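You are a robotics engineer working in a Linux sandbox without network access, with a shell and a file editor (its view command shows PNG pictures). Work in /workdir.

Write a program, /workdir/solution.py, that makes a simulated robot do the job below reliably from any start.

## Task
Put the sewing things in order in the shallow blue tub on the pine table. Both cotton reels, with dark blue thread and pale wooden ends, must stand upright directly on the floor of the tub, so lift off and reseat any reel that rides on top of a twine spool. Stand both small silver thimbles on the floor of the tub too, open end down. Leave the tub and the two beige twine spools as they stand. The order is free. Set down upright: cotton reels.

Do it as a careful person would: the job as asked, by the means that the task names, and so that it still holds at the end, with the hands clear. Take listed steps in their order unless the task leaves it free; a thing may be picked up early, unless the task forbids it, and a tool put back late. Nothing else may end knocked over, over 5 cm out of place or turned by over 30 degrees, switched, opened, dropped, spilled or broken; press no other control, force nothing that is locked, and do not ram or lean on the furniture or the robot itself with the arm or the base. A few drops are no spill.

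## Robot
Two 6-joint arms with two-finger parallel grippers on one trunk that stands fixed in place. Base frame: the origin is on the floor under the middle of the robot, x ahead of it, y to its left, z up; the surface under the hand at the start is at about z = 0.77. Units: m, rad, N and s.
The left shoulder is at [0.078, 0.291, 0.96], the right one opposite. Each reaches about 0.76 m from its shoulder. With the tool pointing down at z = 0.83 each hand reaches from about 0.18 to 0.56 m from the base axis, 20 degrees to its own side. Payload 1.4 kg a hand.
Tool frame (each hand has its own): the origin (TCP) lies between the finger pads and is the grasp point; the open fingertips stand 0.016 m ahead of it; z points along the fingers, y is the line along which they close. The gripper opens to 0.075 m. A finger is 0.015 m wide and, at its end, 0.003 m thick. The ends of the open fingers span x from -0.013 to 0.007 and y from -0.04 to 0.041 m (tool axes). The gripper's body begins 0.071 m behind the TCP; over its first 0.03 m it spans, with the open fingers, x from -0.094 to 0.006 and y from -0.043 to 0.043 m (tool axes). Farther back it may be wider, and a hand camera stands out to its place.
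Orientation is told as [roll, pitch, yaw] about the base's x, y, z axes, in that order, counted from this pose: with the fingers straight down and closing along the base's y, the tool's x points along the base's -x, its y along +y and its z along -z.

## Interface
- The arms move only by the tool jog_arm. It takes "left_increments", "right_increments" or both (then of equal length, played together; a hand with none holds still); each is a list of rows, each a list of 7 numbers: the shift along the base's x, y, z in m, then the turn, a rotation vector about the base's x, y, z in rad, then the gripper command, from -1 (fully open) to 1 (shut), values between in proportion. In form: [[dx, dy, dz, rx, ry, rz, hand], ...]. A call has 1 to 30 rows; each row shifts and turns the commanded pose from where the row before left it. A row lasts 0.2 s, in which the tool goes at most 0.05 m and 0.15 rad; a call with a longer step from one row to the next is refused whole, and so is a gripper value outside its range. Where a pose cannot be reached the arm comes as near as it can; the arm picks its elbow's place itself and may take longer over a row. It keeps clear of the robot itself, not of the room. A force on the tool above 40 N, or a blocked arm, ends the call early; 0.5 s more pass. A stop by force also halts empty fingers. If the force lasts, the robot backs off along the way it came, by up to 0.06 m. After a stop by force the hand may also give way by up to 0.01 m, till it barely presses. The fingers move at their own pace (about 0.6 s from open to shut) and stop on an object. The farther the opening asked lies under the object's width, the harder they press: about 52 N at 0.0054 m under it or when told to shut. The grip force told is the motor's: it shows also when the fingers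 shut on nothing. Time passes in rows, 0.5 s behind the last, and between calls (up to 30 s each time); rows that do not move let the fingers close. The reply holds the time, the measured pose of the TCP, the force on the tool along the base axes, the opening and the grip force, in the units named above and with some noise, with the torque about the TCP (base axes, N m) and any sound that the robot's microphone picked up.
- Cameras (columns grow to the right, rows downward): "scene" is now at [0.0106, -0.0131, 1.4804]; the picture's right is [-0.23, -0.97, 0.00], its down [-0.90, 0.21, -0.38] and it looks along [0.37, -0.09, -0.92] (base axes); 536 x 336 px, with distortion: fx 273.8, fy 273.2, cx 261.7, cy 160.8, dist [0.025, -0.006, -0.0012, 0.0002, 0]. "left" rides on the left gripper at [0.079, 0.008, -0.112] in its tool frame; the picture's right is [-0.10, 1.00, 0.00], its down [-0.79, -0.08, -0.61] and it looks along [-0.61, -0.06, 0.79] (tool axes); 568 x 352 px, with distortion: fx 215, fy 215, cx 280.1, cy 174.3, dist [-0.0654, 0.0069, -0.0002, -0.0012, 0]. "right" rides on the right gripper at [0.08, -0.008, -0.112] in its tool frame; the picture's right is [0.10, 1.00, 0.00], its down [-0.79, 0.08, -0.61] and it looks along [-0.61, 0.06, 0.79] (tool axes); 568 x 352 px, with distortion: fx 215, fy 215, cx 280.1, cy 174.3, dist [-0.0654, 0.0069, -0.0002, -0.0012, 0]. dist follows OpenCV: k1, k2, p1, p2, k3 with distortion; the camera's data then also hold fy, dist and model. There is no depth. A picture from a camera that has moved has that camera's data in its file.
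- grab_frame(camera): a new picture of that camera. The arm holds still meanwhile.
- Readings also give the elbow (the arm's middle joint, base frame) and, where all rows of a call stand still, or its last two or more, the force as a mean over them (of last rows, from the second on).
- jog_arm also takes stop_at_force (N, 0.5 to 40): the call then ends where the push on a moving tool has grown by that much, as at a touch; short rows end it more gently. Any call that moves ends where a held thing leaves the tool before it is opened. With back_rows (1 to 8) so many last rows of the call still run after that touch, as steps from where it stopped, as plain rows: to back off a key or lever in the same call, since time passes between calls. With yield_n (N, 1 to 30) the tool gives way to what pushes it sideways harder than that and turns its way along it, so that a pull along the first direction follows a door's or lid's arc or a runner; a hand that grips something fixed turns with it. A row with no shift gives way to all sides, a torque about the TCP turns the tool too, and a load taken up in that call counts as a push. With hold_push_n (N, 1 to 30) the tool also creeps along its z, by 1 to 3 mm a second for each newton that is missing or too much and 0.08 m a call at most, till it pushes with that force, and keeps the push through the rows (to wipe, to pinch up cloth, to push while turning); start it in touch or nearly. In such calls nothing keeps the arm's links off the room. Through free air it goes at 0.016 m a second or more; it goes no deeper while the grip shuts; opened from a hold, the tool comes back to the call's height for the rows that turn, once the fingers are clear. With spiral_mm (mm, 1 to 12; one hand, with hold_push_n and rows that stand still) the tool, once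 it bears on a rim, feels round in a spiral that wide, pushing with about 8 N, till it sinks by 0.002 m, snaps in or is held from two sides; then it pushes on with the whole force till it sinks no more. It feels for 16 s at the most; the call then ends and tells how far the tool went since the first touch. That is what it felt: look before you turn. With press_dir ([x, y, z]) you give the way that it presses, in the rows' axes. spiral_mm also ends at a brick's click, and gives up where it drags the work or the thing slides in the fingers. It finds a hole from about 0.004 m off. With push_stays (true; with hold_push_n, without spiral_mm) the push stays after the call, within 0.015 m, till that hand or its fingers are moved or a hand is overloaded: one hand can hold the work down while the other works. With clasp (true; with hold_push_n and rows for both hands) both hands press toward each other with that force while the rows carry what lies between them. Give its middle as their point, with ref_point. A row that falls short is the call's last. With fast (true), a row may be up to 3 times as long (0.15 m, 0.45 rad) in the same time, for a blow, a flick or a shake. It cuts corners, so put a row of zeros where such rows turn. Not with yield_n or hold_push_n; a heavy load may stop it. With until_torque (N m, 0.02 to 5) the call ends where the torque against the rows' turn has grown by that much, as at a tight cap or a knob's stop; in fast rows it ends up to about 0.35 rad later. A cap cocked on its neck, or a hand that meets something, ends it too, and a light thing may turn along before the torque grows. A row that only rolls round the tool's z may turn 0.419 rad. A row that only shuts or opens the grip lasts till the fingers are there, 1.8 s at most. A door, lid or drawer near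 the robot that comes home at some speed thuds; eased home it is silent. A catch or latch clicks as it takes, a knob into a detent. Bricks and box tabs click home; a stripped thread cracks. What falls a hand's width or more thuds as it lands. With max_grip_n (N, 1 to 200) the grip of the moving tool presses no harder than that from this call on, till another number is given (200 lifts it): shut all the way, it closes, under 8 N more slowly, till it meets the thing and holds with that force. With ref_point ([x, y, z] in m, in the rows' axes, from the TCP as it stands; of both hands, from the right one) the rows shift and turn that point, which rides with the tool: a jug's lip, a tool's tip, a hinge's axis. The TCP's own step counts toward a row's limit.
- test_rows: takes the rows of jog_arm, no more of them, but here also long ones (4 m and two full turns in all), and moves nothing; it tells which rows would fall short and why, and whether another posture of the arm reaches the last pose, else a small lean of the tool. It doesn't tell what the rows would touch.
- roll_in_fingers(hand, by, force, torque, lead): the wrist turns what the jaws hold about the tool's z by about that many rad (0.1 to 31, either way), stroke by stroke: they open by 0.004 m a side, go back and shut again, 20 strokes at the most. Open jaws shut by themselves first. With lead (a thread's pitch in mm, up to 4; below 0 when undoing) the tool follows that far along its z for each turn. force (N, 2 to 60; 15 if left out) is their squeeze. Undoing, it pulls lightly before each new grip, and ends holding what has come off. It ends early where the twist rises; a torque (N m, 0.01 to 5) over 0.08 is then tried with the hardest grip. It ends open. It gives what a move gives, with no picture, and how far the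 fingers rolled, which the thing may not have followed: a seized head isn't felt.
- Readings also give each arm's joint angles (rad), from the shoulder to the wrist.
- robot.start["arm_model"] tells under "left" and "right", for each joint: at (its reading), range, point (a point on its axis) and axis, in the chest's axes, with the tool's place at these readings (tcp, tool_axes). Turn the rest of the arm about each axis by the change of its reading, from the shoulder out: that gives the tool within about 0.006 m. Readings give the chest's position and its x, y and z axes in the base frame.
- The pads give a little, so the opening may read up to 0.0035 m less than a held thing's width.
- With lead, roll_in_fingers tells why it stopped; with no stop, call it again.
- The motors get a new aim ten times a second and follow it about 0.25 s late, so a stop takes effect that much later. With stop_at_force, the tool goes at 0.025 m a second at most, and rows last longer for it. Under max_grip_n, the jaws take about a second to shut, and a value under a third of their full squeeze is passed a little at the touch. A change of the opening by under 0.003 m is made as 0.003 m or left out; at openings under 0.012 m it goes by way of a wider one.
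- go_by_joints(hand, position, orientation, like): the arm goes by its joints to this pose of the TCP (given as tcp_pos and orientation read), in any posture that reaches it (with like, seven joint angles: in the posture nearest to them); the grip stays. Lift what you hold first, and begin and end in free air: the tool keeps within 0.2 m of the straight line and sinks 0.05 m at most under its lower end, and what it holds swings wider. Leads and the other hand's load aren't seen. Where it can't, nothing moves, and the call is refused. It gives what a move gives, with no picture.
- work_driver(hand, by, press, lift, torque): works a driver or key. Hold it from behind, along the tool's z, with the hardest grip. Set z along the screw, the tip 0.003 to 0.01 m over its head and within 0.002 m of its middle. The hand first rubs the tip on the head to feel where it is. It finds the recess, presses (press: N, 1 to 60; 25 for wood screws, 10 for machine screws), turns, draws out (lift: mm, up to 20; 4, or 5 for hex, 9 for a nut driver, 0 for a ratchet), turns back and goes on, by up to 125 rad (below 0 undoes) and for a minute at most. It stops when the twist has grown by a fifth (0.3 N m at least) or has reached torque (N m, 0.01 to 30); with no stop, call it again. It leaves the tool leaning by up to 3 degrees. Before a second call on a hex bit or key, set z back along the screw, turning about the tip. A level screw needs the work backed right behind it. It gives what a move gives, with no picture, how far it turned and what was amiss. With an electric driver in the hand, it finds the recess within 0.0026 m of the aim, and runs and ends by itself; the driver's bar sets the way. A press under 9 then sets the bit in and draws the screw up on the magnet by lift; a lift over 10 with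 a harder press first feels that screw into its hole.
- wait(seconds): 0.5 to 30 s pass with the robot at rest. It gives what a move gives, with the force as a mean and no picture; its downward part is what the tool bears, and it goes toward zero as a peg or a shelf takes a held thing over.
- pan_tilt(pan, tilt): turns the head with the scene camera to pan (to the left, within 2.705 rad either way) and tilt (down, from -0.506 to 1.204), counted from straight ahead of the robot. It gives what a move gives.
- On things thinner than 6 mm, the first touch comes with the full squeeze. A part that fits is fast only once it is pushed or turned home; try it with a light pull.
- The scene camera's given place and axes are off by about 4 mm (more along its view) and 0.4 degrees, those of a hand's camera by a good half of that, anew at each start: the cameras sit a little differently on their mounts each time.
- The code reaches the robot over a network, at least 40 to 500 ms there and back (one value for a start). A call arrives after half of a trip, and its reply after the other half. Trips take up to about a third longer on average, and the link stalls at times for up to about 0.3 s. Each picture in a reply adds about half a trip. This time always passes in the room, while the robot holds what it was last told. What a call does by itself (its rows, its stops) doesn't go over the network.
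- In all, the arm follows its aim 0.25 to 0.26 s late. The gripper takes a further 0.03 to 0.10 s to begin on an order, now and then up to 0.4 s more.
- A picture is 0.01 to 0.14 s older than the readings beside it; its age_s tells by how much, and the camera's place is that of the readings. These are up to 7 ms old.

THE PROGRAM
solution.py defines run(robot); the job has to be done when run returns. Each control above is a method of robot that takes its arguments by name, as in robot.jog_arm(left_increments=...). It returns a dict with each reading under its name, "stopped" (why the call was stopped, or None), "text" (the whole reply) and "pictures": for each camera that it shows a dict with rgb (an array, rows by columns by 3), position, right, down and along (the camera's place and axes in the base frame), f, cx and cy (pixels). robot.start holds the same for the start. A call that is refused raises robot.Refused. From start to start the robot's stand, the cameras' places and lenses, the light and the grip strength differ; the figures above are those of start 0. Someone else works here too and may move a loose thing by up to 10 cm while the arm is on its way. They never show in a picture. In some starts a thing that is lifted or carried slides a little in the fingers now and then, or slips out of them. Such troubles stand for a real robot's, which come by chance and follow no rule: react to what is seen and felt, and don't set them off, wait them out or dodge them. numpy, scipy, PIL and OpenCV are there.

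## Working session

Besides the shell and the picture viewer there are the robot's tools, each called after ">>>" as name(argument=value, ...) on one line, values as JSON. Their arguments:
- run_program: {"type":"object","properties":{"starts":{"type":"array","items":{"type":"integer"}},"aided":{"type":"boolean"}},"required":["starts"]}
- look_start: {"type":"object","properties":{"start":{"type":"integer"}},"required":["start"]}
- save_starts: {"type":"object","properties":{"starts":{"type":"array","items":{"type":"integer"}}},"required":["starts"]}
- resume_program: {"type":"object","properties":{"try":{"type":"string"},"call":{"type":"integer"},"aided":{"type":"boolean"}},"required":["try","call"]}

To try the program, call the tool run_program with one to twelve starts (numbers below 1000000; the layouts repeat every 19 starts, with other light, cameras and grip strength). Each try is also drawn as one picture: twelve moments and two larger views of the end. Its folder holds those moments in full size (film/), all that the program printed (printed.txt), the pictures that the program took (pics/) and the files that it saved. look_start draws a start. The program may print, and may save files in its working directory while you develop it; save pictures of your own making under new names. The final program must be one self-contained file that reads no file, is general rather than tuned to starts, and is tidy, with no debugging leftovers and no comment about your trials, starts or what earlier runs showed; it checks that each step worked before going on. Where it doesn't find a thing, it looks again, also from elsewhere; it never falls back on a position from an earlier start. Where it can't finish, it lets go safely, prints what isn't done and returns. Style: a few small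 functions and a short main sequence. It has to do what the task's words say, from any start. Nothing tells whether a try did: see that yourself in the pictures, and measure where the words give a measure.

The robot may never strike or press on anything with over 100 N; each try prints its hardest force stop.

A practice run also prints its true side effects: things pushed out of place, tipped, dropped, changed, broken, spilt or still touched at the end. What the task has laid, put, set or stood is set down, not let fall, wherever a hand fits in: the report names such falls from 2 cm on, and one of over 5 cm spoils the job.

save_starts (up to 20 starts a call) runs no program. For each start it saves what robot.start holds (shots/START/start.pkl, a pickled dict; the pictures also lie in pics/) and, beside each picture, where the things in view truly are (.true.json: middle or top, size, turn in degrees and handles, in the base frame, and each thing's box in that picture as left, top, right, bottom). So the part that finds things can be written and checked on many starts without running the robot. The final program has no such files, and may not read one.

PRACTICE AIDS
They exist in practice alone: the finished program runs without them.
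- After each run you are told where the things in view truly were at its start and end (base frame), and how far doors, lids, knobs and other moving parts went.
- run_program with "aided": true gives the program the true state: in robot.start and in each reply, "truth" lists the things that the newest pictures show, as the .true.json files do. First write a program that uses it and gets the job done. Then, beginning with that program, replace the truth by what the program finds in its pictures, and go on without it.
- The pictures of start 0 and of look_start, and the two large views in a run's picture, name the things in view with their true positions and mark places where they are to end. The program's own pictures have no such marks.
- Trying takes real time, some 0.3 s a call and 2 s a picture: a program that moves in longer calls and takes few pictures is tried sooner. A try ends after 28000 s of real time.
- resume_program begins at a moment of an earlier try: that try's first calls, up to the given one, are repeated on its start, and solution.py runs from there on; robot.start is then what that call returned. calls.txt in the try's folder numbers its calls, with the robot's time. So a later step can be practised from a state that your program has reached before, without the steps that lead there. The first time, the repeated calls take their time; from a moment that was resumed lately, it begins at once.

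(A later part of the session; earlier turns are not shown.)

```bash
cd /workdir && ls && wc -l prog.py wrap.py solution.py && sed -n 1,330p prog.py
```

```text
aided.py
collect.py
collect2.py
crops.py
drop.py
dump.py
errs.pkl
ev.py
ev2.pkl
ev2.py
floor.pkl
ft.py
ft2.py
geo.py
gt.py
gt0.pkl
gt1.pkl
gt2.pkl
gt3.pkl
gts.pkl
kin.py
mkset.py
mkset2.py
picks.pkl
pics
pics.py
prog.py
prog_v0.py
prog_v1.py
prog_v2.py
prog_v3.py
rec.pkl
rows.pkl
runs
scenes.pkl
set1.pkl
sheet.py
shots
showfit.py
solution.py
start0
stats.py
story.py
t1.py
t10.py
t11.py
t12.py
t13.py
t14.py
t15.py
t16.py
t17.py
t18.py
t19.py
t2.py
t20.py
t21.py
t22.py
t23.py
t24.py
t25.py
t26.py
t27.py
t28.py
t29.py
t29_old.py
t3.py
t30.py
t31.py
t32.py
t33.py
t34.py
t35.py
t36.py
t37.py
t38.py
t39.py
t4.py
t40.py
t5.py
t6.py
t7.py
t8.py
t9.py
tri.pkl
view
vis.py
wrap.py
  936 prog.py
   40 wrap.py
  976 solution.py
 1952 total
"""Stand both cotton reels and both thimbles upright on the floor of the blue tub.

Every round looks afresh, moves one thing and so also checks the round before. The head camera
finds the tub and rough spots on the table. The hand cameras find the exact poses, and the tub's
outline in their pictures tells where the hand truly is.
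"""
from collections import namedtuple
from contextlib import suppress

import cv2
import numpy as np
from scipy.ndimage import maximum_filter, percentile_filter
from scipy.optimize import least_squares
from scipy.spatial.transform import Rotation

TABLE, FLOOR, RIM, SPOOL_TOP = .770, .774, .800, .810   # heights, m
TRAVEL = .880                   # height at which an empty hand moves about, m
OPEN, SQUEEZE = .0755, 15       # widest opening, m; grip force, N
ROUNDS = 14
UP = np.array([0., 0., 1.])
DOWN = np.diag([-1., 1., -1.])  # the tool's axes with the fingers straight down
LEANS = np.radians(np.arange(-35, 46, 5))

Kind = namedtuple("Kind", "name radius half taper edges body top")
Thing = namedtuple("Thing", "kind centre axis score")
Grip = namedtuple("Grip", "merit arm thing rot opening")
Goal = namedtuple("Goal", "merit spot rot")


class Setback(Exception):
    """A step did not work; the next round looks again."""


# ---------------------------------------------------------------- geometry

def length(v):
    return np.linalg.norm(v, axis=-1)


def unit(v):
    return v / (length(v)[..., None] + 1e-12)


def turn(vector):
    return Rotation.from_rotvec(vector).as_matrix()


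def grid(*ranges):
    return np.stack(np.meshgrid(*ranges, indexing="ij"), -1).reshape(-1, len(ranges))


def ring(heights, radius, degrees=range(0, 360, 60)):
    return np.array([[radius * np.cos(a), radius * np.sin(a), h] for h in heights for a in np.radians(degrees)])


def ramp(x, zero, one):
    return np.clip((x - zero) / (one - zero), 0, 1)


def beyond(a, b):
    """Signed distance from a box, given the distances past its faces in two directions."""
    return np.hypot(np.maximum(a, 0), np.maximum(b, 0)) + np.minimum(np.maximum(a, b), 0)


def attitude(heading, lean):
    """Tool axes: closing level, facing along heading, fingertips leaning ahead."""
    return Rotation.from_euler("yz", np.stack(np.broadcast_arrays(-lean, heading), -1)).as_matrix() @ DOWN


class Tub:
    """The tub at a pose (x, y, yaw) on the table."""

    def __init__(self, pose):
        self.mid, self.rot = np.r_[pose[:2], 0], turn(UP * pose[2])

    def place(self, local):
        return self.mid + local @ self.rot.T

    def outside(self, points):
        """Level distance from the wall, negative within the tub."""
        local = abs((points - self.mid) @ self.rot)
        return beyond(local[..., 0] - .0635, local[..., 1] - .0835)

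    def ground(self, points):
        return np.where(self.outside(points) < 0, FLOOR, TABLE)

    def hides(self, points, eye):
        """Whether the wall stands between the eye and the points."""
        at_rim = eye + (points - eye) * np.minimum((eye[2] - RIM) / (eye[2] - points[..., 2:]), 1)
        return self.outside(points) * self.outside(at_rim) < 0

    def corners(self):
        """Points on the rounded corners of the rim and of the foot."""
        quadrant = np.repeat([[1, 1, 1], [-1, 1, 1], [-1, -1, 1], [1, -1, 1]], 6, 0)
        rounding = ring([0], .0104, grid(np.arange(0, 360, 90), np.linspace(0, 90, 6)).sum(1))
        rim, foot = [.0546, .0746, RIM - .0007], [.0519, .0719, TABLE]
        return self.place(np.vstack([quadrant * rim + rounding, quadrant * foot + rounding]))


# ---------------------------------------------------------------- shapes
# A thing's points are (sideways, toward the camera, along its axis); edges also carry a normal.

def arc(height, radius, half, outward):
    c, s, _ = ring([0], 1, np.linspace(20, 160, 6)).T
    return np.c_[radius * c, half * radius * s, np.full(6, height), c, half * s, outward * s]


def flanks(low, high):
    height, radius = np.linspace(low, high, 6).T
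    return np.vstack([np.c_[side * radius, 0 * radius, height, np.tile([side, 0, 0], (6, 1))] for side in (1, -1)])


REEL = Kind("cotton reel", radius=.0145, half=.016, taper=0,
            edges=np.vstack([arc(.016, .0142, -1, 1), arc(.014, .0142, 1, -1), arc(-.014, .0112, 1, -1),
                             flanks((-.012, .0112), (.001, .0112))]),
            body=ring((-.010, -.005), .0112, (55, 90, 125)), top=ring([.016], .008))
THIMBLE = Kind("thimble", radius=.0085, half=.011, taper=.12,
               edges=np.vstack([arc(.009, .0068, -1, 1), arc(-.011, .009, 1, -1),
                                flanks((-.010, .0089), (.008, .0069))]),
               body=ring((-.008, -.003, .002), .008, (40, 65, 90, 115, 140)),
               top=np.vstack([ring([.010], .004), [0, 0, .011]]))
SPOOL = Kind("twine spool", radius=.015, half=.018, taper=0,
             edges=np.vstack([arc(.018, .014, -1, 1), arc(-.018, .014, 1, -1), flanks((-.014, .0145), (.014, .0145))]),
             body=ring((-.008, .002), .0145, (55, 90, 125)), top=ring([.018], .008))

# The hand in the tool frame; a finger's sections are (z, x of the slanted edge, thickness).
PINCH, LENS = np.array([-.001, 0, .0115]), np.array([.08, 0, -.112])
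FINGER = np.array([[.015, -.005, .003], [-.013, -.027, .0066], [-.05, -.056, .023], [-.071, -.072, .026]])
HOUSING = np.vstack([grid(np.linspace(-.094, .006, 5), np.linspace(-.043, .043, 5), [-.069]),
                     LENS + grid(*[np.linspace(-.024, .024, 3)] * 3)])


def finger_points(gap, side, sections=FINGER):
    return np.array([[(x, side * (gap / 2 + y), z) for x in np.linspace(far, .007, 4) for y in (0, thick)]
                     for z, far, thick in sections])


def hand_points(gap):
    sections = np.vstack([np.linspace(FINGER[0], FINGER[1], 4), np.linspace(FINGER[1], FINGER[2], 3)[1:]])
    return np.vstack([PINCH, *finger_points(gap, 1, sections), *finger_points(gap, -1, sections), HOUSING])


def outline(thing, margin=0):
    """Points round both ends of a thing."""
    half, radius = thing.kind.half + margin, thing.kind.radius + margin
    rings = ring([-half, half], radius, range(0, 360, 45))
    return thing.centre + Rotation.align_vectors([thing.axis], [UP])[0].apply(rings)


def extent(kind, cosine):
    """Half of a thing's size along a direction that has this cosine to its axis."""
    return kind.half * abs(cosine) + kind.radius * np.sqrt(np.maximum(1 - cosine ** 2, 0))


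def rest_height(kind, axis):
    """Height of a thing's centre over what it rests on."""
    return extent(kind, axis[..., 2]) - kind.half * kind.taper * (abs(axis[..., 2]) < .2)


def standing(thing):
    return thing.axis[2] > .9


def in_place(thing, tub):
    return standing(thing) and tub.outside(thing.centre) < 0 and thing.centre[2] - thing.kind.half < FLOOR + .005


# ---------------------------------------------------------------- pictures

class View:
    """A picture with its camera; fits tells whether the tub's outline has confirmed the camera's pose."""

    def __init__(self, picture, tub=None):
        self.tub, self.fits = tub, False
        self.rgb = cv2.GaussianBlur(picture["rgb"].astype(np.float32), (0, 0), .7)
        fx, fy = picture["f"], picture.get("fy", picture["f"])
        self.lens = np.array([[fx, 0, picture["cx"]], [0, fy, picture["cy"]], [0, 0, 1]])
        self.dist = np.array(picture.get("dist", np.zeros(5)), float)
        self.axes = Rotation.from_matrix(np.transpose([picture[a] for a in ("right", "down", "along")])).as_matrix()
        self.eye = np.array(picture["position"], float)

    def pixels(self, points):
        p = ((points - self.eye) @ self.axes).astype(np.float32)
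        x, y = (np.clip(p[..., i] / np.maximum(p[..., 2], .01), -2, 2) for i in (0, 1))
        k1, k2, p1, p2, k3 = self.dist.astype(np.float32)
        q = x * x + y * y
        bulge = 1 + q * (k1 + q * (k2 + q * k3)) + 2 * (p1 * y + p2 * x)
        flat = np.stack([x * bulge + p2 * q, y * bulge + p1 * q], -1)
        return flat * np.float32(self.lens.diagonal()[:2]) + np.float32(self.lens[:2, 2])

    def undistort(self, pixels):
        return cv2.undistortPoints(np.reshape(pixels, (-1, 1, 2)).astype(float), self.lens, self.dist)[:, 0]

    def on_plane(self, flat, height):
        """Where the rays through undistorted picture points meet a level plane."""
        rays = np.c_[flat, np.ones(len(flat))] @ self.axes.T
        return self.eye + rays * (height - self.eye[2]) / np.minimum(rays[:, 2:], -1e-3)

    def sample(self, pixels):
        """Colours at a 2-D array of pixels; NaN where the picture shows nothing."""
        return cv2.remap(self.rgb, np.float32(pixels), None, cv2.INTER_LINEAR, borderValue=(np.nan,) * 3)

    def colours(self, points):
        return self.sample(self.pixels(points))

    def hide(self, points):
        cv2.fillConvexPoly(self.rgb, cv2.convexHull(self.pixels(points).round().astype(np.int32)), (np.nan,) * 3)


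def warmth(c):
    return (c[..., 0] - c[..., 2]) / (c[..., 0] + c[..., 2] + 10)


def purple(c):
    return (c[..., 0] + c[..., 2] - 2 * c[..., 1]) / (c.sum(-1) * 2 / 3 + 10)


def contrast(a, b):
    step = np.nan_to_num(length(a - b) / (length(a + b) / 2 + 20))
    return step / (step + .3)


def climb(score, x, steps):
    """Search ever finer grids round x; score rates many rows at once."""
    for step in steps:
        tries = x + grid(*[np.arange(-3, 4)] * len(x)) * step
        scores = score(tries)
        x = tries[scores.argmax()]
    return x, scores.max()


# ---------------------------------------------------------------- seeing the tub and the hand

def wood_warmth(view, near):
    warm = warmth(view.colours(near + grid(*[np.arange(-.15, .15, .01)] * 2, [TABLE])[None]))
    return np.median(warm[warm > .1]) if (warm > .1).any() else 1


def cool_hull(view, near, limit):
    """Pixels, each with its outward normal, round the large patches near a point that are less warm than the limit."""
    cool = warmth(view.rgb) < limit
    if cool.any():
        cool[cool] = length((view.on_plane(view.undistort(np.argwhere(cool)[:, ::-1]), TABLE) - near)[:, :2]) < .22
    cool = cv2.morphologyEx(np.uint8(cool), cv2.MORPH_OPEN, np.ones((3, 3)))
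    _, labels, stats, _ = cv2.connectedComponentsWithStats(cool)
    area = np.r_[0, stats[1:, 4]]
    if area.max() < 150:
        return None
    hull = cv2.convexHull(np.argwhere((area > .15 * area.max())[labels])[:, ::-1].astype(np.int32))[:, 0]
    return np.array([np.r_[corner + unit(side) * s, unit(side)[::-1] * [1, -1]]
                     for corner, side in zip(hull, np.roll(hull, -1, 0) - hull) for s in np.arange(0, length(side), 2)])


def tub_edge(view, near, share):
    """Undistorted picture points at which the tub, with under this share of the wood's warmth, borders on the wood."""
    wood = wood_warmth(view, near)
    hull = cool_hull(view, near, share * wood)
    if hull is None:
        return np.zeros((0, 2))
    across = np.arange(-6, 14.01, .5)
    colours = view.sample(hull[:, None, :2] + hull[:, None, 2:] * across[:, None])
    rise = np.nan_to_num(np.gradient(colours[..., 0] - colours[..., 2], axis=1)).clip(0)
    i, k = np.arange(len(hull)), 6 + rise[:, 6:-10].argmax(1)
    weight = rise ** 2 * (abs(across - across[k][:, None]) <= 2) + 1e-9
    warm = warmth(colours) / wood
    good = (warm[i, k + 6] > .48) & (warm[i, k + 10] > .48) & (warm[i, k - 6] < share + .1)
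    return view.undistort(hull[:, :2] + hull[:, 2:] * ((weight * across).sum(1) / weight.sum(1))[:, None])[good]


def fit_outline(view, edge, corners, start, sigma):
    """Fit x, kept near start, so that corners(x) in camera axes outline the edge; None if they don't."""
    def misses(x):
        seen = corners(x)
        flat = seen[:, :2] / np.maximum(seen[:, 2:], .01)
        hull = flat[cv2.convexHull(np.float32(flat), returnPoints=False)[:, 0]]
        normals = unit((np.roll(hull, -1, 0) - hull)[:, ::-1] * [1, -1])
        return (edge @ normals.T - (hull * normals).sum(1)).max(1) * view.lens[0, 0]

    if len(edge) < 30:
        return None
    x = start
    for scale in (8, 3, 1, .5):
        weight = 1 / np.hypot(1, misses(x) / scale) / max(scale, 1)
        x = least_squares(lambda y: np.r_[weight * misses(y), (y - start) / sigma], x, x_scale=sigma).x
    return x if np.mean(abs(misses(x)) < 1.5) > .6 else None


def locate_tub(view):
    """The tub in a picture of the table ahead of the robot, or None."""
    edge = tub_edge(view, np.array([.46, 0, 0]), .53)
    if len(edge) < 30:
        return None
    middle, sides, angle = cv2.minAreaRect(np.float32(view.on_plane(edge, RIM)[:, :2]))
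    start, sigma = np.r_[middle, np.radians(angle + 90 * (sides[0] > sides[1]))], np.array([.05, .05, .3])
    pose = fit_outline(view, edge, lambda x: (Tub(x).corners() - view.eye) @ view.axes, start, sigma)
    return None if pose is None else Tub(pose)


def mount_error(view, pos, rot, gap):
    """How far a hand's camera sits from its given place (tool axes), told by the edges of the open fingertips."""
    edges = np.vstack([np.linspace([.007, .0028, .013, 0, 1, 0], [.007, .006, -.013, 0, 1, 0], 6),
                       np.linspace([-.005, 0, .015, 0, -1, 0], [-.025, 0, -.011, 0, -1, 0], 4),
                       [[.007, .001, .015, 0, 0, 1.5]] * 2, [.003, 0, .015, 0, -1, 0]])
    edges[:, 1] += gap / 2 + .0006
    points, normals = np.hsplit(np.vstack([edges, edges * [1, -1, 1, 1, -1, 1]]), 2)
    shift = np.zeros(3)
    for step, reach in ((.002, .0015), (.0007, .0008), (.0002, .0007)):
        shift, _ = climb(lambda x: contrast(*[view.colours(pos + (points + s * normals - x[:, None]) @ rot.T)
                                              for s in (-reach, reach)]).mean(-1), shift, [step])
    return shift


# ---------------------------------------------------------------- seeing the things

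def table_spots(view, tub):
    """Small patches on the table that are less warm than the wood round them, clearest first."""
    xs, ys = np.arange(-.24, .24, .003), np.arange(-.34, .34, .003)
    points = (tub.mid + grid(xs, ys, [TABLE + .012])).reshape(len(xs), len(ys), 3)
    warm = np.nan_to_num(warmth(view.colours(points))) / wood_warmth(view, tub.mid)
    circle = abs(np.hypot(*np.mgrid[-9:10, -9:10]) - 9) < .5
    wood = percentile_filter(warm, 25, footprint=circle, mode="nearest")
    depth = wood - cv2.GaussianBlur(warm, (0, 0), 1)
    peaks = (depth == maximum_filter(depth, 11)) & (depth > .13) & (wood > .72)
    peaks &= (tub.outside(points) > .008) & ~tub.hides(points, view.eye)
    return list(points[peaks][np.argsort(-depth[peaks])][:6])


def colour_fit(kind, upright, body, top, beside):
    """Ratings from 0 to 1 of how well the colours on a thing's side, on its end and beside it suit its kind."""
    side, end, around = body.mean(1), top.mean(1), np.median(beside, 1)
```

```bash
cd /workdir && python3 story.py runs/020_start128 200 230 j
```

```text
200   jog l 378.4 (428,156,893) [-0.004 -0.258 -0.503] elb 1.623 gap 0.075 
201   look True (1,4,-2) [-0.6  0.7  8.2] true tcp (426,160,891)
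202   jog l 381.2 (426,143,886) [ 0.    -0.277  0.098] elb 1.634 gap 0.075 
203   look True (5,4,1) [-0.8  0.1  8.2] true tcp (428,146,887)
203 find 0.5s +++ thim up 0.28 (-1,2,0)
203 grip 1.0s thim up 0.28 (-1,2,0) ('left', 'h-15 l24', np.float64(0.057))
204   jog l 385.2 (430,150,883) [ 0.011 -0.423 -0.41 ] elb 1.847 gap 0.0451 
205   jog l 387.3 (434,147,832) [ 0.009 -0.443 -0.412] elb 1.955 gap 0.0361 
206   look True (-1,2,0) [-1.5  0.9  8.3] true tcp (429,149,832)
206   refine fit thim up 0.31 (-3,2,0)
207   jog l 389.4 (433,152,815) [ 0.028 -0.434 -0.421] elb 1.983 gap 0.0361 
208   look False (-1,2,0) [-1.5  0.9  8.3] true tcp (428,153,815)
208   refine NOFIT thim up 0.29 (-4,2,0)
209   jog l 391.2 (436,151,806) [ 0.037 -0.445 -0.419] elb 1.991 gap 0.0361 
210   jog l 392.7 (435,152,793) [ 0.037 -0.447 -0.419] elb 2.016 gap 0.0361 
211   look False (-1,2,0) [-1.5  0.9  8.3] true tcp (430,153,793)
211   refine NOFIT thim up 0.27 (-10,3,0)
212   jog l 394.3 (429,154,789) [ 0.033 -0.438 -0.419] elb 2.04 gap 0.0361 
213   jog l 397.2 (429,156,789) [ 0.039 -0.436 -0.419] elb 2.04 gap 0.0 stopped in row 1 (left hand): the held thing left the tool; the commanded pose is now the measured one
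214   jog l 399.7 (426,157,880) [ 0.038 -0.419 -0.421] elb 1.878 gap 0.0 
215   jog l 402.6 (281,358,972) [-0.005  0.007 -0.003] elb 1.85 gap 0.0748 
217    TRUTH [('thimble', '(453,149,781)', 0)]
217 == ROUND tub off (4,0,0)
217 spots ['(458,151)']
218   jog l 408.1 (475,46,923) [ 0.04  -0.335 -1.195] elb 1.031 gap 0.0748 
219   look True (0,8,-4) [-0.3  1.8  8.3] true tcp (471,54,919)
220   jog l 411.5 (442,-4,932) [ 0.014 -0.375 -0.326] elb 1.038 gap 0.0748 
221   look True (4,2,-2) [-0.9  0.6  8.3] true tcp (443,-3,931)
222   jog l 415.7 (281,358,973) [-0.002  0.007  0.   ] elb 1.85 gap 0.0748 
223   jog r 419.4 (442,-21,920) [ 0.007 -0.344  0.145] elb 1.157 gap 0.075 
224   look True (4,-2,-1) [ 0.  -0.4 -0.2] true tcp (442,-23,919)
225   jog r 422.8 (469,-62,932) [-0.002 -0.346  1.012] elb 1.1 gap 0.075 
226   look True (4,1,-1) [ 0.1 -0.3 -0.1] true tcp (469,-61,931)
226 find 2.9s ++++ reel up 0.39 (0,0,0) | spoo up 0.38 (1,0,0) | reel up 0.34 (0,0,0) | spoo up 0.29 (0,0,0) | thim up 0.25 (-1,0,0)
227   jog r 429.4 (285,-360,972) [ 0.007  0.    -0.002] elb 1.843 gap 0.075 
228   jog l 433.1 (442,171,887) [ 0.016 -0.248 -1.101] elb 1.567 gap 0.0748 
229   look True (0,4,-6) [-0.1  0.8  8. ] true tcp (439,176,881)
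230   jog l 436.0 (440,155,897) [ 0.005 -0.262 -0.498] elb 1.555 gap 0.0748 
```

```bash
cd /workdir && sed -n 330,640p prog.py
```

```text
    side, end, around = body.mean(1), top.mean(1), np.median(beside, 1)
    if kind is REEL:
        apart = ramp(purple(side) - purple(around), .02, .06), ramp(warmth(around) - warmth(side), .2, .35)
        return [ramp(warmth(top).min(1), 0, .15), ramp(warmth(end) - warmth(side), .03, .12),
                ramp(purple(side), -.04, 0), np.maximum(*apart)]
    if kind is SPOOL:
        return [ramp(warmth(top).min(1), 0, .15), ramp(warmth(body).min(1), -.05, .05),
                ramp(warmth(side) - warmth(around), .05, .2)]
    # A thimble is bright where it faces up: on its cap or, lying, all along its side. Upright sides mirror the ground.
    rows = body.reshape(len(body), 3, -1, 3).transpose(1, 2, 0, 3)
    patches, dull, ground = (top.transpose(1, 0, 2)[None], side, side) if upright else (rows, rows.min(1), around)
    bright = (patches ** 6).mean(1) ** (1 / 6)
    return np.min([ramp(abs(warmth(bright) - warmth(ground)), .05, .15), ramp(abs(warmth(bright) - .1), .22, .14),
                   ramp(bright.min(-1) / (around.min(-1) + 5), .75, 1.05),
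                   ramp(bright.min(-1) / (dull.min(-1) + 5), 1.1, 1.5 + .4 * upright)], 1)


def match(view, kind, centres, axes, blur):
    """How well the view shows a thing's colours and outline in each of these poses; NaN if hidden."""
    sight = view.eye - centres
    axes = np.broadcast_to(axes, sight.shape)
    side = unit(np.cross(axes, sight))
    near, facing = np.cross(side, axes), np.sign((axes * sight).sum(-1, keepdims=True))
    frame = np.stack([side, near * facing, axes] if kind.taper else [side, near, axes * facing], 1)
    beside = ring([-.006, .006], kind.radius + .005, (0, 180))
    body, top, beside = (view.colours(centres[:, None] + p @ frame) for p in (kind.body, kind.top, beside))
    score = np.prod(colour_fit(kind, abs(axes[0, 2]) > .7, body, top, np.nan_to_num(beside)), 0)
    score[view.tub.hides(centres, view.eye)] = np.nan
    some = score > 0
    if some.any():
        point = centres[some, None] + kind.edges[:, :3] @ frame[some]
        normal = kind.edges[:, 3:] @ frame[some] * max(blur, 1.2 * length(sight[0]) / view.lens[0, 0])
        across, along = (contrast(view.colours(point - d), view.colours(point + d))
                         for d in (normal, np.cross(normal, unit(sight[some])[:, None])))
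        score[some] *= (across - along).clip(0).mean(1)
    return score


def rate(views, kind, centres, axes, blur=0):
    """The match over the views that show a pose; what only one of several views supports counts little."""
    roots = np.sqrt([match(view, kind, centres, axes, blur) for view in views])
    return (np.nansum(roots, 0) / np.maximum(np.isfinite(roots).sum(0), min(len(views), 2))) ** 2


def refine(views, thing, steps=(.0007, .0002), ways=np.eye(3)[:2]):
    """Shift a thing along two ways, and turn it if it lies, to where it matches best."""
    lying = abs(thing.axis[2]) < .5

    def poses(x):
        return thing.centre + x[:, :2] @ ways, turn(np.outer(x[:, -1] * 100 * lying, UP)) @ thing.axis

    x = np.zeros(2 + lying)
    for step in steps:
        x, score = climb(lambda tries: rate(views, thing.kind, *poses(tries), .7 * step), x, [step])
    return Thing(thing.kind, *(p[0] for p in poses(x[None])), score)


def follow(view, thing):
    """The thing in one close view; the flat view of a lying thing also tells its height."""
    sight = thing.centre - view.eye
    side = np.cross(sight, UP)
    ways = unit(np.array([side, np.cross(side, sight) * [3, 3, not standing(thing)]]))
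    return refine([view], thing, (.003, .001, .0003), ways)


def rest_poses():
    """Every way in which a thing can rest: its kind, its axis and how far it is raised."""
    yield from [(SPOOL, UP, 0), (REEL, UP, 0), (REEL, UP, SPOOL_TOP - FLOOR), (THIMBLE, UP, 0), (THIMBLE, -UP, 0)]
    for kind, span in ((REEL, 180), (THIMBLE, 360)):
        for axis in unit(ring([-kind.taper], 1, range(0, span, 20))):
            yield kind, axis, 0


def candidates(views, tub, middle, reach):
    """Poses within reach of a point in which the views may show a thing."""
    offsets = np.arange(-reach, reach, .0025)
    places = middle * [1, 1, 0] + grid(offsets, offsets, [0])
    outside = tub.outside(places)
    for kind, axis, raised in rest_poses():
        centres = places + np.outer(tub.ground(places) + raised + rest_height(kind, axis), UP)
        possible = (abs(outside) > kind.radius - .001) & ((outside < 0) | (kind is not SPOOL and not raised))
        if possible.any():
            scores = np.zeros(len(places))
            scores[possible] = rate(views, kind, centres[possible], axis, .002)
            peaks = (scores == maximum_filter(scores.reshape(len(offsets), -1), 7).ravel()) & (scores > .03)
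            yield from (refine(views, Thing(kind, centre, axis, 0)) for centre in centres[peaks])


def distinct(things):
    """Best matches first; of things that claim the same place only the best is kept."""
    kept = []
    for thing in sorted(things, key=lambda t: -t.score * (1 if standing(t) else .8)):
        if all(length(thing.centre - k.centre) > .85 * (thing.kind.radius + k.kind.radius) for k in kept):
            kept.append(thing)
    return kept


def find(views, tub, middle, reach):
    """The things that the views show within reach of a point."""
    things = distinct(candidates(views, tub, middle, reach + .02))
    return [t for t in things if t.score > .1 and abs(t.centre - middle)[:2].max() < reach]


def as_held(arm, load, view):
    """The load as it now sits in the fingers, where it may have slid or tilted; a view along it tells nothing."""
    def poses(x):
        return load.centre + np.outer(x[:, 0], UP @ arm.rot), turn(np.outer(x[:, 1] * 40, [0, 1, 0])) @ load.axis

    def score(x):
        centres, axes = poses(x)
        return rate([view], load.kind, arm.pos + centres @ arm.rot.T, axes @ arm.rot.T) - 300 * (x ** 2).sum(1)

    x, best = climb(score, np.zeros(2), (.003, .001, .0003))
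    if best < .1 or abs(unit(load.centre - LENS) @ load.axis) > .9:
        return load
    return Thing(load.kind, *(p[0] for p in poses(x[None])), load.score)


def floor_is_bare(view, spot, load, others):
    """Whether the tub's floor shows no sharp marks where the load is to stand, known things apart."""
    for thing in others + [load]:
        view.hide(outline(thing, .005))
    radius = load.kind.radius + .008
    offsets = grid(*[np.arange(-radius, radius, .001)] * 2, [0])
    points = spot + offsets[length(offsets) < radius]
    marks = contrast(view.colours(points[None])[0], view.colours(points[:, None] + ring([0], .002)).mean(1)) > .15
    return np.sum(marks & (view.tub.outside(points) < -.015) & ~view.tub.hides(points - UP * .012, view.eye)) < 10


# ---------------------------------------------------------------- the arms

class Arm:
    """One arm. pos and rot are its true pose: the reading plus the error that its camera last saw."""

    def __init__(self, robot, side):
        self.robot, self.side, self.sign = robot, side, 1 if side == "left" else -1
        self.shoulder = np.array([.06, .3 * self.sign, .96])
        self.headings = -self.sign * np.radians(np.arange(-55, 116, 10))
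        self.error, self.mounts = np.zeros(6), []
        self.opening, self.parked, self.other = OPEN, False, None
        self.read(robot.start)
        self.aim = self.reading

    def read(self, reply):
        rot = Rotation.from_euler("xyz", reply[self.side + "_orientation"]).as_matrix() @ DOWN
        self.reading, self.gap = (np.array(reply[self.side + "_tcp_pos"]), rot), reply[self.side + "_finger_gap"]

    @property
    def pos(self):
        return self.reading[0] + self.error[:3]

    @property
    def rot(self):
        return turn(self.error[3:]) @ self.reading[1]

    @property
    def calibrated(self):
        return self.error.any()

    def as_read(self, pos, rot):
        return pos - self.error[:3], turn(-self.error[3:]) @ rot

    def in_room(self, load):
        return load._replace(centre=self.pos + self.rot @ load.centre, axis=self.rot @ load.axis)

    def bearing(self, point):
        return np.arctan2(point[..., 1] - self.shoulder[1], point[..., 0] - self.shoulder[0])

    def joints(self, pos, rot):
        """Rise of the upper arm, bend of the elbow, pitch and roll of the wrist."""
        pos, rot = self.as_read(pos, rot)
        x, y, z = np.moveaxis(rot, -1, 0)
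        wrist = pos - .166 * z - .044 * x - self.shoulder
        out = unit(wrist * [1, 1, 0])
        pitch = np.arctan2(-z[..., 2], (z * out).sum(-1))
        roll = np.arctan2(*[(axis * np.cross(UP, out)).sum(-1) for axis in (x, y)])
        ahead, above = (wrist * out).sum(-1) - .02 - .074 * np.cos(pitch), wrist[..., 2] + .074 * np.sin(pitch)
        rise, bend = np.arctan2(above, ahead), 2 * np.arccos(np.minimum(np.hypot(ahead, above) / .516, 1))
        return rise + bend / 2, bend, pitch + rise - bend / 2 - .24, roll

    def reaches(self, pos, rot, spare=0):
        """Whether the poses lie well within the joints' ranges; a nearly straight arm lurches."""
        _, bend, pitch, roll = self.joints(pos, rot)
        return (bend > .65 + spare) & (bend < 2.6) & (pitch < 1.42 - spare / 3) & (abs(roll) < 1.9)

    def jog(self, path, rest=1, **options):
        """Command a series of poses, then some rows of rest."""
        grip, rows = 1 - 2 * self.opening / OPEN, []
        for pos, rot in path:
            shift, twist = pos - self.aim[0], Rotation.from_matrix(rot @ self.aim[1].T).as_rotvec()
            parts = int(max(length(shift) / .048, length(twist) / .145)) + 1
            rows += [[*(shift / parts).tolist(), *(twist / parts).tolist(), grip]] * parts
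            self.aim = pos, rot
        rows += [[0] * 6 + [grip]] * rest
        for i in range(0, len(rows), 30):
            reply = self.robot.jog_arm(**{self.side + "_increments": rows[i:i + 30]}, **options)
            self.read(reply)
            if reply["stopped"] or "out of reach" in reply["text"]:
                self.aim = self.reading
                raise Setback(f"the {self.side} arm stopped short")

    def glide(self, goal, lead, lag, step):
        """Ease from the measured pose to the goal, with the command ahead by the shift lead and the turn lag."""
        pos, rot = self.reading
        shift, twist = goal[0] - pos, Rotation.from_matrix(goal[1] @ rot.T).as_rotvec()
        count = int(max(1, length(shift) / step, length(twist) / .085) + 1)
        shares = (1 - np.cos(np.linspace(0, np.pi, count + 1)[1:])) / 2
        self.parked = False
        self.jog([(pos + s * shift + lead, lag @ turn(s * twist) @ rot) for s in shares])

    def go(self, pos, rot, step=.028):
        """Move with an allowance for the shoulder's friction, which opposes its way of turning."""
        rising = self.joints(pos, rot)[0] > self.joints(self.pos, self.rot)[0]
        self.glide(self.as_read(pos, rot), UP * (.008 if rising else -.004), np.eye(3), step)

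    def steer(self, pos, rot):
        """Go on slowly, keeping the lead that the command has now; ease off if the hand is held back."""
        self.glide(self.as_read(pos, rot), self.aim[0] - self.reading[0], self.aim[1] @ self.reading[1].T, .005)
        if length(self.aim[0] - self.reading[0]) > .02:
            self.jog([self.reading])
            raise Setback(f"something is in the way of the {self.side} hand")

    def settle(self, pos, rot):
        """Make up for what friction has held back; tell whether the hand is there."""
        for tolerance in (.0035, .006):
            if length(self.pos - pos) > tolerance:
                self.steer(pos, rot)
        return length(self.pos - pos) < .007

    def set_opening(self, opening):
        self.opening = opening
        self.jog([], rest=3, max_grip_n=SQUEEZE)

    def rise(self):
        if self.pos[2] < TRAVEL - .012:
            self.go(np.r_[self.pos[:2], TRAVEL], self.rot, step=.012)

    def travel(self, pos, rot, opening=OPEN):
        """Take the empty hand to a pose, with the other arm out of the way."""
        self.other.park()
        self.rise()
        self.opening = opening
        self.go(pos, rot)

    def park(self):
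        if not self.parked:
            self.rise()
            self.opening = OPEN
            self.glide((np.array([.28, .36 * self.sign, .975]), DOWN), 0, np.eye(3), .028)
            self.parked = True

    def picture(self, tub):
        """A view from the hand as it is read, with the camera's mount corrected and the fingers blanked."""
        view = View(self.robot.grab_frame(camera=self.side)["pictures"][self.side], tub)
        pos, rot = self.reading
        if self.gap > .07:
            self.mounts.append(mount_error(view, pos, rot, self.gap))
        view.eye = view.eye + rot @ np.median(self.mounts or [np.zeros(3)], 0)
        for side in (1, -1):
            sections = pos + finger_points(self.gap, side) @ rot.T
            for pair in zip(sections, sections[1:]):
                view.hide(np.vstack(pair))
        return view

    def look(self, tub, correct=True):
        """A view from the hand's true pose, which is first corrected by the tub that the view shows."""
        view, corners = self.picture(tub), tub.corners()
        pos, offset, axes = self.reading[0], view.eye - self.reading[0], view.axes

        def camera(error):
            return pos + error[:3] + turn(error[3:]) @ offset, turn(error[3:]) @ axes

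        view.eye, view.axes = camera(self.error)
        if correct:
            edge, sigma = tub_edge(view, tub.mid, .11), np.repeat([.003, .01] if self.calibrated else [.008, .08], 3)
            error = fit_outline(view, edge, lambda e: (corners - camera(e)[0]) @ camera(e)[1], self.error, sigma)
            if error is not None and (abs(error - self.error) < 6 * sigma).all():
                self.error, view.fits = error, True
                view.eye, view.axes = camera(error)
        return view

    def look_round(self, point, tub, distance, swings):
        """Views of a point from several sides, each as steep as the arm can hold the camera."""
        ahead, views = LENS + distance * np.array([-.33, 0, .94]), []
        for heading in np.clip(self.bearing(point) + np.radians(swings), self.headings.min(), self.headings.max()):
            for rot in attitude(heading, np.radians(np.arange(15, 41, 5))):
                pos = np.maximum(np.r_[point[:2], TABLE + .015] - rot @ ahead, [-1, -1, TRAVEL])
                if self.reaches(pos, rot, .3 * (not self.calibrated)) and clearance(pos, rot, HOUSING, tub, []) > 0:
                    self.travel(pos, rot)
                    views.append(self.look(tub))
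                    break
        fitting = [view for view in views if view.fits]
        return fitting if len(fitting) > 1 else views


# ---------------------------------------------------------------- planning
# A load is a held thing in the tool frame. Merits are in metres of room.

def clearance(pos, rot, shape, tub, things):
    """Least room of a shape, in each pose, from the wall that its first point faces, the table, trunk and things."""
    points = pos[..., None, :] + shape @ np.swapaxes(rot, -1, -2)
    outside = tub.outside(points)
    gaps = [beyond(outside * np.sign(outside[..., :1]) - .0015, points[..., 2] - RIM),
            points[..., 2] - TABLE + .01, points[..., 0] - .16]
    for thing in things:
        offset = points - thing.centre
        along = offset @ thing.axis
        across = np.sqrt(np.maximum((offset ** 2).sum(-1) - along ** 2, 0))
        gaps.append(beyond(abs(along) - thing.kind.half, across - thing.kind.radius))
    return np.min(gaps, 0).min(-1)
```

```bash
cd /workdir && sed -n 640,940p prog.py; cat wrap.py
```

```text
def usable(arm, pos, rot):
    return arm.reaches(pos, rot) & arm.reaches(pos * [1, 1, 0] + UP * TRAVEL, rot)


def grip_point(thing, rot):
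    """The TCP for pinching a thing with the fingertips a little below its centre."""
    height = thing.centre[2] - .4 * rest_height(thing.kind, thing.axis)
    tips = -(rot @ np.array([[.007, -.005], [0, 0], [.015, .015]]))[..., 2, :].min(-1)
    return (thing.centre - rot @ PINCH) * [1, 1, 0] + np.multiply.outer(height + tips, UP)


def release_point(load, spot, rot):
    return spot + np.multiply.outer(rest_height(load.kind, rot @ load.axis), UP) - rot @ load.centre


def held(thing, pos, rot):
    """The thing in the frame of the tool that has centred and squared it between its fingers."""
    axis = thing.axis @ rot
    square = [0, 1, 0] if abs(axis[1]) > .7 else [1, 0, 1]
    return thing._replace(centre=(thing.centre - pos) @ rot * [1, 0, 1], axis=unit(axis * square))


def width(load):
    return 2 * extent(load.kind, load.axis[1])


def resting_spots(arm, tub, into_tub):
    """Spots in the tub and on the table with their merits: tidy rows in the tub are best."""
    slots = grid(np.linspace(-.042, .042, 7), np.linspace(-.0625, .0625, 11), [FLOOR])
    untidy = length(slots[:, None] - grid([-.028, .028], [-.05, 0, .05], [FLOOR])).min(1)
    table = grid(np.arange(.28, .45, .04), np.arange(-.28, .29, .04), [TABLE])
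    table = table[tub.outside(table) > (.05 if into_tub else .12)]
    stretch = abs(length((table - arm.shoulder)[:, :2]) - .3)
    return np.vstack([tub.place(slots), table]), np.r_[.03 - .15 * untidy - (not into_tub), -.03 * stretch]


def awkwardness(arm, load, pos, rot, upright):
    """Of releasing a load so. A lying thing is easiest to raise with its top toward the robot and room behind it."""
    if upright:
        return .002 * abs(np.arctan2(-rot[:, 0, 1], rot[:, 1, 1]) - .6 * arm.bearing(pos))
    back = -(rot @ load.axis)[:, 0]
    return .02 * (1 - (back if load.kind.taper else abs(back))) + .02 * (pos[:, 0] < .34)


def best_goal(arm, load, origin, tub, others, into_tub=True):
    """Where and how to set a load down: upright in the tub, else upright or lying on the table; None if nowhere."""
    spots, worth = resting_spots(arm, tub, into_tub)
    worth -= .025 * length(spots - origin) + .03 * abs(load.axis[1])
    rise = (attitude(0, LEANS) @ load.axis)[:, 2]
    tilt = np.arccos(np.clip(rise if load.kind.taper else abs(rise), -1, 1))
    upright, off_flat = tilt < .45, abs(tilt - np.pi / 2)
    poise = np.where(upright, .05 - .03 * tilt, np.where(off_flat < .45, -.03 * off_flat, -1))
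    shape, best = np.vstack([hand_points(width(load) + .012), outline(load)]), None
    for k in np.argsort(-poise):
        bonus, bar = poise[k] + worth - (~upright[k] & (spots[:, 2] > TABLE)), best.merit if best else -.5
        i, j = grid(np.flatnonzero(bonus > bar), np.arange(len(arm.headings))).T
        rot = attitude(arm.headings, LEANS[k])[j]
        pos = release_point(load, spots[i], rot)
        ok = usable(arm, pos, rot)
        if ok.any():
            i, pos, rot = i[ok], pos[ok], rot[ok]
            room = clearance(pos, rot, shape, tub, others)
            merit = bonus[i] + np.minimum(room - .012, 0) - (room < .002) - awkwardness(arm, load, pos, rot, upright[k])
            if merit.max() > bar:
                best = Goal(merit.max(), spots[i[merit.argmax()]], rot[merit.argmax()])
    return best


def approaches(arm, thing):
    """Groups of headings, each with a lean. A lying thing is taken by its sides or by its ends."""
    if abs(thing.axis[2]) > .5:
        return [(arm.headings, lean) for lean in LEANS if lean >= 0 or not standing(thing)]
    headings = np.arctan2(thing.axis[1], thing.axis[0]) + np.pi / 2 * np.arange(-3, 4)
    headings = headings[abs(headings - arm.headings.mean()) < np.pi / 2]
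    return [(heading, lean) for heading in headings[:, None] for lean in LEANS]


def grips(arm, thing, tub, others, whim):
    """Ways for an arm to take a thing, rated by the room and the view both here and where it is to go."""
    beside = [t for t in others if length((t.centre - thing.centre)[:2]) > .015]
    sight = np.linspace(PINCH, LENS, 13)[:6]
    for headings, lean in approaches(arm, thing):
        rot = attitude(headings, lean)
        pos = grip_point(thing, rot)
        gap = width(held(thing, pos[0], rot[0])) + .004
        room, view = (clearance(pos, rot, shape, tub, beside) for shape in (hand_points(gap), sight))
        merit = np.minimum(room - .016, 0) + .5 * np.minimum(view - .004, 0) - .006 * abs(lean - .26)
        merit -= .002 * abs(headings - .6 * arm.bearing(pos)) + .04 * length(thing.centre - arm.shoulder)
        merit += whim(len(headings)) - ((room < .003) | ~usable(arm, pos, rot))
        k = merit.argmax()
        goal = merit[k] > -.5 and best_goal(arm, held(thing, pos[k], rot[k]), pos[k], tub, others)
        if goal:
            yield Grip(merit[k] + goal.merit, arm, thing, rot[k], gap + min(room[k], .016))


def best_grip(arms, thing, tub, others, whim):
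    ways = [grip for arm in arms if arm.calibrated for grip in grips(arm, thing, tub, others, whim)]
    return max(ways, key=lambda grip: grip.merit, default=None)


def obstacles(things, but):
    """What the hand must avoid; a raised reel stands on a spool."""
    hidden = [t.centre * [1, 1, 0] + UP * (FLOOR + SPOOL.half) for t in things if t.centre[2] > SPOOL_TOP]
    return [t for t in things if t is not but] + [Thing(SPOOL, centre, UP, 0) for centre in hidden]


# ---------------------------------------------------------------- the steps

def overview(robot, arms):
    """The tub and the spots on the table, from the head camera."""
    for arm in arms:
        arm.park()
    for pan, tilt in ((0, 1.05), (.25, .95), (-.25, 1.15)):
        robot.pan_tilt(pan=pan, tilt=tilt)
        view = View(robot.grab_frame(camera="scene")["pictures"]["scene"])
        tub = locate_tub(view)
        if tub:
            return tub, table_spots(view, tub)
    raise Setback("the tub is not in sight")


def inspect_tub(arms, tub):
    """The things in and next to the tub, seen by both hands."""
    views = []
    for arm in arms:
        fitting = [view for view in arm.look_round(tub.mid, tub, .28, (-25, 25)) if view.fits]
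        views += fitting
        if not fitting:
            arm.error = np.zeros(6)
    if len(views) < 2:
        raise Setback("the hand cameras do not show the tub")
    return find(views, tub, tub.mid, .11)


def inspect_table(arms, tub, spot, reach):
    """The things on the table within reach of a spot, seen by the nearer hand."""
    arm = min(arms, key=lambda a: (not a.calibrated, length(spot - a.shoulder)))
    views = arm.look_round(spot, tub, .23, (-35, 0, 35))
    return [t for t in find(views, tub, spot, reach) if tub.outside(t.centre) > 0] if len(views) > 1 else []


def survey(robot, arms, thorough):
    """The tub and the two likeliest things of each kind; if thorough, the table is searched for missing ones."""
    tub, spots = overview(robot, arms)
    seen = inspect_tub(arms, tub)
    things = [t for t in seen if tub.outside(t.centre) < 0]
    for spot in sorted(spots + [t.centre for t in seen if tub.outside(t.centre) > 0], key=lambda s: s[1]):
        if all(length((spot - t.centre)[:2]) > .02 for t in things):
            things = distinct(things + inspect_table(arms, tub, spot, .035))
    for spot in grid([.32, .44, .56], [-.24, -.12, 0, .12, .24], [TABLE]):
        if thorough and sum(t.kind is not SPOOL for t in things) < 4:
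            things = distinct(things + inspect_table(arms, tub, spot, .065))
    return tub, [thing for kind in (REEL, THIMBLE, SPOOL) for thing in [t for t in things if t.kind is kind][:2]]


def home_in(grip, tub):
    """Lower the open fingers round a thing, following it in the pictures; return it as last seen."""
    arm, thing, rot = grip.arm, grip.thing, grip.rot
    point = grip_point(thing, rot)
    arm.travel(np.r_[point[:2], max(TRAVEL, point[2] + .05)], rot, grip.opening)
    arm.go(point + UP * .04, rot, step=.01)
    for stage, heights in enumerate(([.024], [.011, 0], [])):
        view = arm.look(tub, correct=stage == 0)
        seen = follow(view, thing)
        if seen.score > .5 * grip.thing.score:
            thing = seen
        elif heights and not tub.hides(thing.centre - UP * .005, view.eye):
            raise Setback(f"the {thing.kind.name} is not seen where it was")
        for height in heights:
            arm.steer(grip_point(thing, rot) + UP * height, rot)
    if not arm.settle(grip_point(thing, rot), rot):
        raise Setback(f"the fingers did not get round the {thing.kind.name}")
    return thing


def pick_up(grip, tub):
    """Pinch a thing and return it as a load."""
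    arm, thing = grip.arm, home_in(grip, tub)
    arm.set_opening(0)
    load = held(thing, arm.pos, arm.rot)
    if not .65 < arm.gap / width(load) < 1.2:
        arm.set_opening(grip.opening)
        raise Setback(f"the fingers missed the {thing.kind.name}")
    return load


def check_hold(arm, load):
    if arm.gap < load.kind.radius:
        raise Setback(f"the {load.kind.name} slipped out")


def underside(arm, load):
    return outline(arm.in_room(load))[:, 2].min()


def carry(arm, load, goal, others):
    """Lift the load just clear of the rim and the other things and bring it over the goal."""
    height = .011 + max([SPOOL_TOP] + [t.centre[2] + t.kind.half for t in others])
    height += .008 * (abs(arm.rot[2] - goal.rot[2]).max() > .3)     # a load that is tilted on the way dips
    arm.go(arm.pos + UP * (height - underside(arm, load)), arm.rot, step=.01)
    if height - underside(arm, load) > .003:
        arm.steer(arm.pos + UP * (height - underside(arm, load)), arm.rot)
    check_hold(arm, load)
    arm.go(release_point(load, np.r_[goal.spot[:2], height], goal.rot), goal.rot, step=.016)


def watch(arm, load, goal, tub):
    """Check on the load and the tub; return the load as it is held now, and the view."""
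    view = arm.look(tub)
    check_hold(arm, load)
    if goal.spot[2] > TABLE and not view.fits:
        raise Setback("the tub is not seen where it was")
    return as_held(arm, load, view), view


def lower(arm, load, goal, tub, others):
    """Bring the load down onto the goal, if that is still free."""
    def above(height):
        return release_point(load, goal.spot + UP * height, goal.rot)

    arm.go(above(.036), goal.rot, step=.006)
    load, view = watch(arm, load, goal, tub)
    if goal.spot[2] > TABLE and not floor_is_bare(view, goal.spot, arm.in_room(load), others):
        raise Setback("the chosen spot is not free")
    arm.steer(above(.022), goal.rot)
    load, _ = watch(arm, load, goal, tub)
    with suppress(Setback):     # the load may meet the ground a little early
        arm.steer(above(.009), goal.rot)
        arm.steer(above(.0005), goal.rot)
        arm.settle(np.r_[arm.pos[:2], above(.0005)[2]], goal.rot)
    if arm.pos[2] > above(.014)[2]:
        raise Setback(f"the {load.kind.name} did not get down")


def set_down(arm, load, tub, others):
    """Put the load in the tub, else on the table, else down where it is; then let go."""
    for into_tub in (True, True, True, False, False):
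        goal = best_goal(arm, load, arm.pos, tub, others, into_tub)
        try:
            if goal:
                carry(arm, load, goal, others)
                lower(arm, load, goal, tub, others)
                break
        except Setback as setback:
            check_hold(arm, load)
            print("Choosing another spot:", setback)
            others = others + [Thing(REEL, goal.spot + UP * REEL.half, UP, 0)]
    else:
        with suppress(Setback):
            for _ in np.arange(TABLE, underside(arm, load), .008):
                arm.steer(arm.pos - UP * .008, arm.rot)
    arm.set_opening(width(load) + .011)


def move_one(arms, tub, things, whim):
    """Move the highest thing that is out of place and that a hand can take; tell whether there was one."""
    loose = [t for t in things if t.kind is not SPOOL and not in_place(t, tub)]
    for thing in sorted(loose, key=lambda t: (-round(t.centre[2], 2), tub.outside(t.centre))):
        others = obstacles(things, thing)
        grip = best_grip(arms, thing, tub, others, whim)
        if grip:
            set_down(grip.arm, pick_up(grip, tub), tub, others)
            return True
    return False


def left_to_do(tub, things):
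    missing = [(kind, 2 - sum(t.kind is kind and in_place(t, tub) for t in things)) for kind in (REEL, THIMBLE)]
    return [f"{count} {kind.name}(s) not seen upright on the tub's floor" for kind, count in missing if count]


def run(robot):
    arms = left, right = Arm(robot, "left"), Arm(robot, "right")
    left.other, right.other = right, left
    chance, setbacks, stuck = np.random.default_rng(0), 0, 0
    undone = ["the tub and the things were not found"]

    def whim(count):
        """Noise on the grips' merits, so that a grip that has failed is not repeated for ever."""
        return chance.normal(0, .0004 * setbacks, count)

    for rounds_left in range(ROUNDS, -1, -1):
        try:
            tub, things = survey(robot, arms, thorough=stuck > 1)
            undone = left_to_do(tub, things)
            if not undone or not rounds_left or stuck > 2:
                break
            stuck = 0 if move_one(arms, tub, things, whim) else stuck + 1
        except Setback as setback:
            print("Trying again:", setback)
            setbacks += 1
    for arm in arms:
        with suppress(Setback):
            arm.park()
    print("Not done: " + "; ".join(undone) if undone else "Done.")


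# ---------------- development wrapper ----------------
import pickle as _pickle, time as _time
_run = run
_LOG = []
def _plain(x):
    if isinstance(x, Thing): return dict(kind=x.kind.name, centre=np.array(x.centre), axis=np.array(x.axis), score=float(x.score))
    if isinstance(x, Grip): return dict(merit=x.merit, arm=x.arm.side, thing=_plain(x.thing), rot=x.rot)
    if isinstance(x, Goal): return dict(merit=x.merit, spot=x.spot, rot=x.rot)
    if isinstance(x, Tub): return dict(mid=x.mid, rot=x.rot)
    if isinstance(x, View): return dict(eye=x.eye, axes=x.axes, fits=getattr(x, 'fits', None))
    if isinstance(x, Arm): return dict(side=x.side, pos=x.pos, rot=x.rot, gap=x.gap, error=x.error.copy())
    if isinstance(x, (list, tuple)): return [_plain(y) for y in x]
    if isinstance(x, (np.ndarray, np.bool_, float, int, str, bool, type(None))): return x
    return None
_depth = [0]
def _spy(fn, name, inner=False):
    def call(*a, **k):
        t = _time.process_time(); _depth[0] += not inner
        try: r = fn(*a, **k)
        finally: _depth[0] -= not inner
        if _depth[0] == 0: _LOG.append(('note', dict(name=name, args=_plain(a), cpu=_time.process_time() - t), _plain(r)))
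        return r
    return call
for _n in 'locate_tub table_spots find refine best_grip best_goal floor_is_bare'.split(): globals()[_n] = _spy(globals()[_n], _n)
as_held = _spy(as_held, 'check_hold')
pick_up = _spy(pick_up, 'pick_up', True)
Arm.look = _spy(Arm.look, 'look', True)
class _Proxy:
    def __init__(self, robot):
        self._r = robot; self.start = robot.start; self.Refused = robot.Refused; _LOG.append(('start', {}, robot.start))
    def __getattr__(self, name):
        def call(**kw):
            r = getattr(self._r, name)(**kw); _LOG.append((name, kw, r)); return r
        return call
def run(robot):
    p = _Proxy(robot)
    try: _run(p)
    finally: _pickle.dump(_LOG, open('log.pkl', 'wb'))
```

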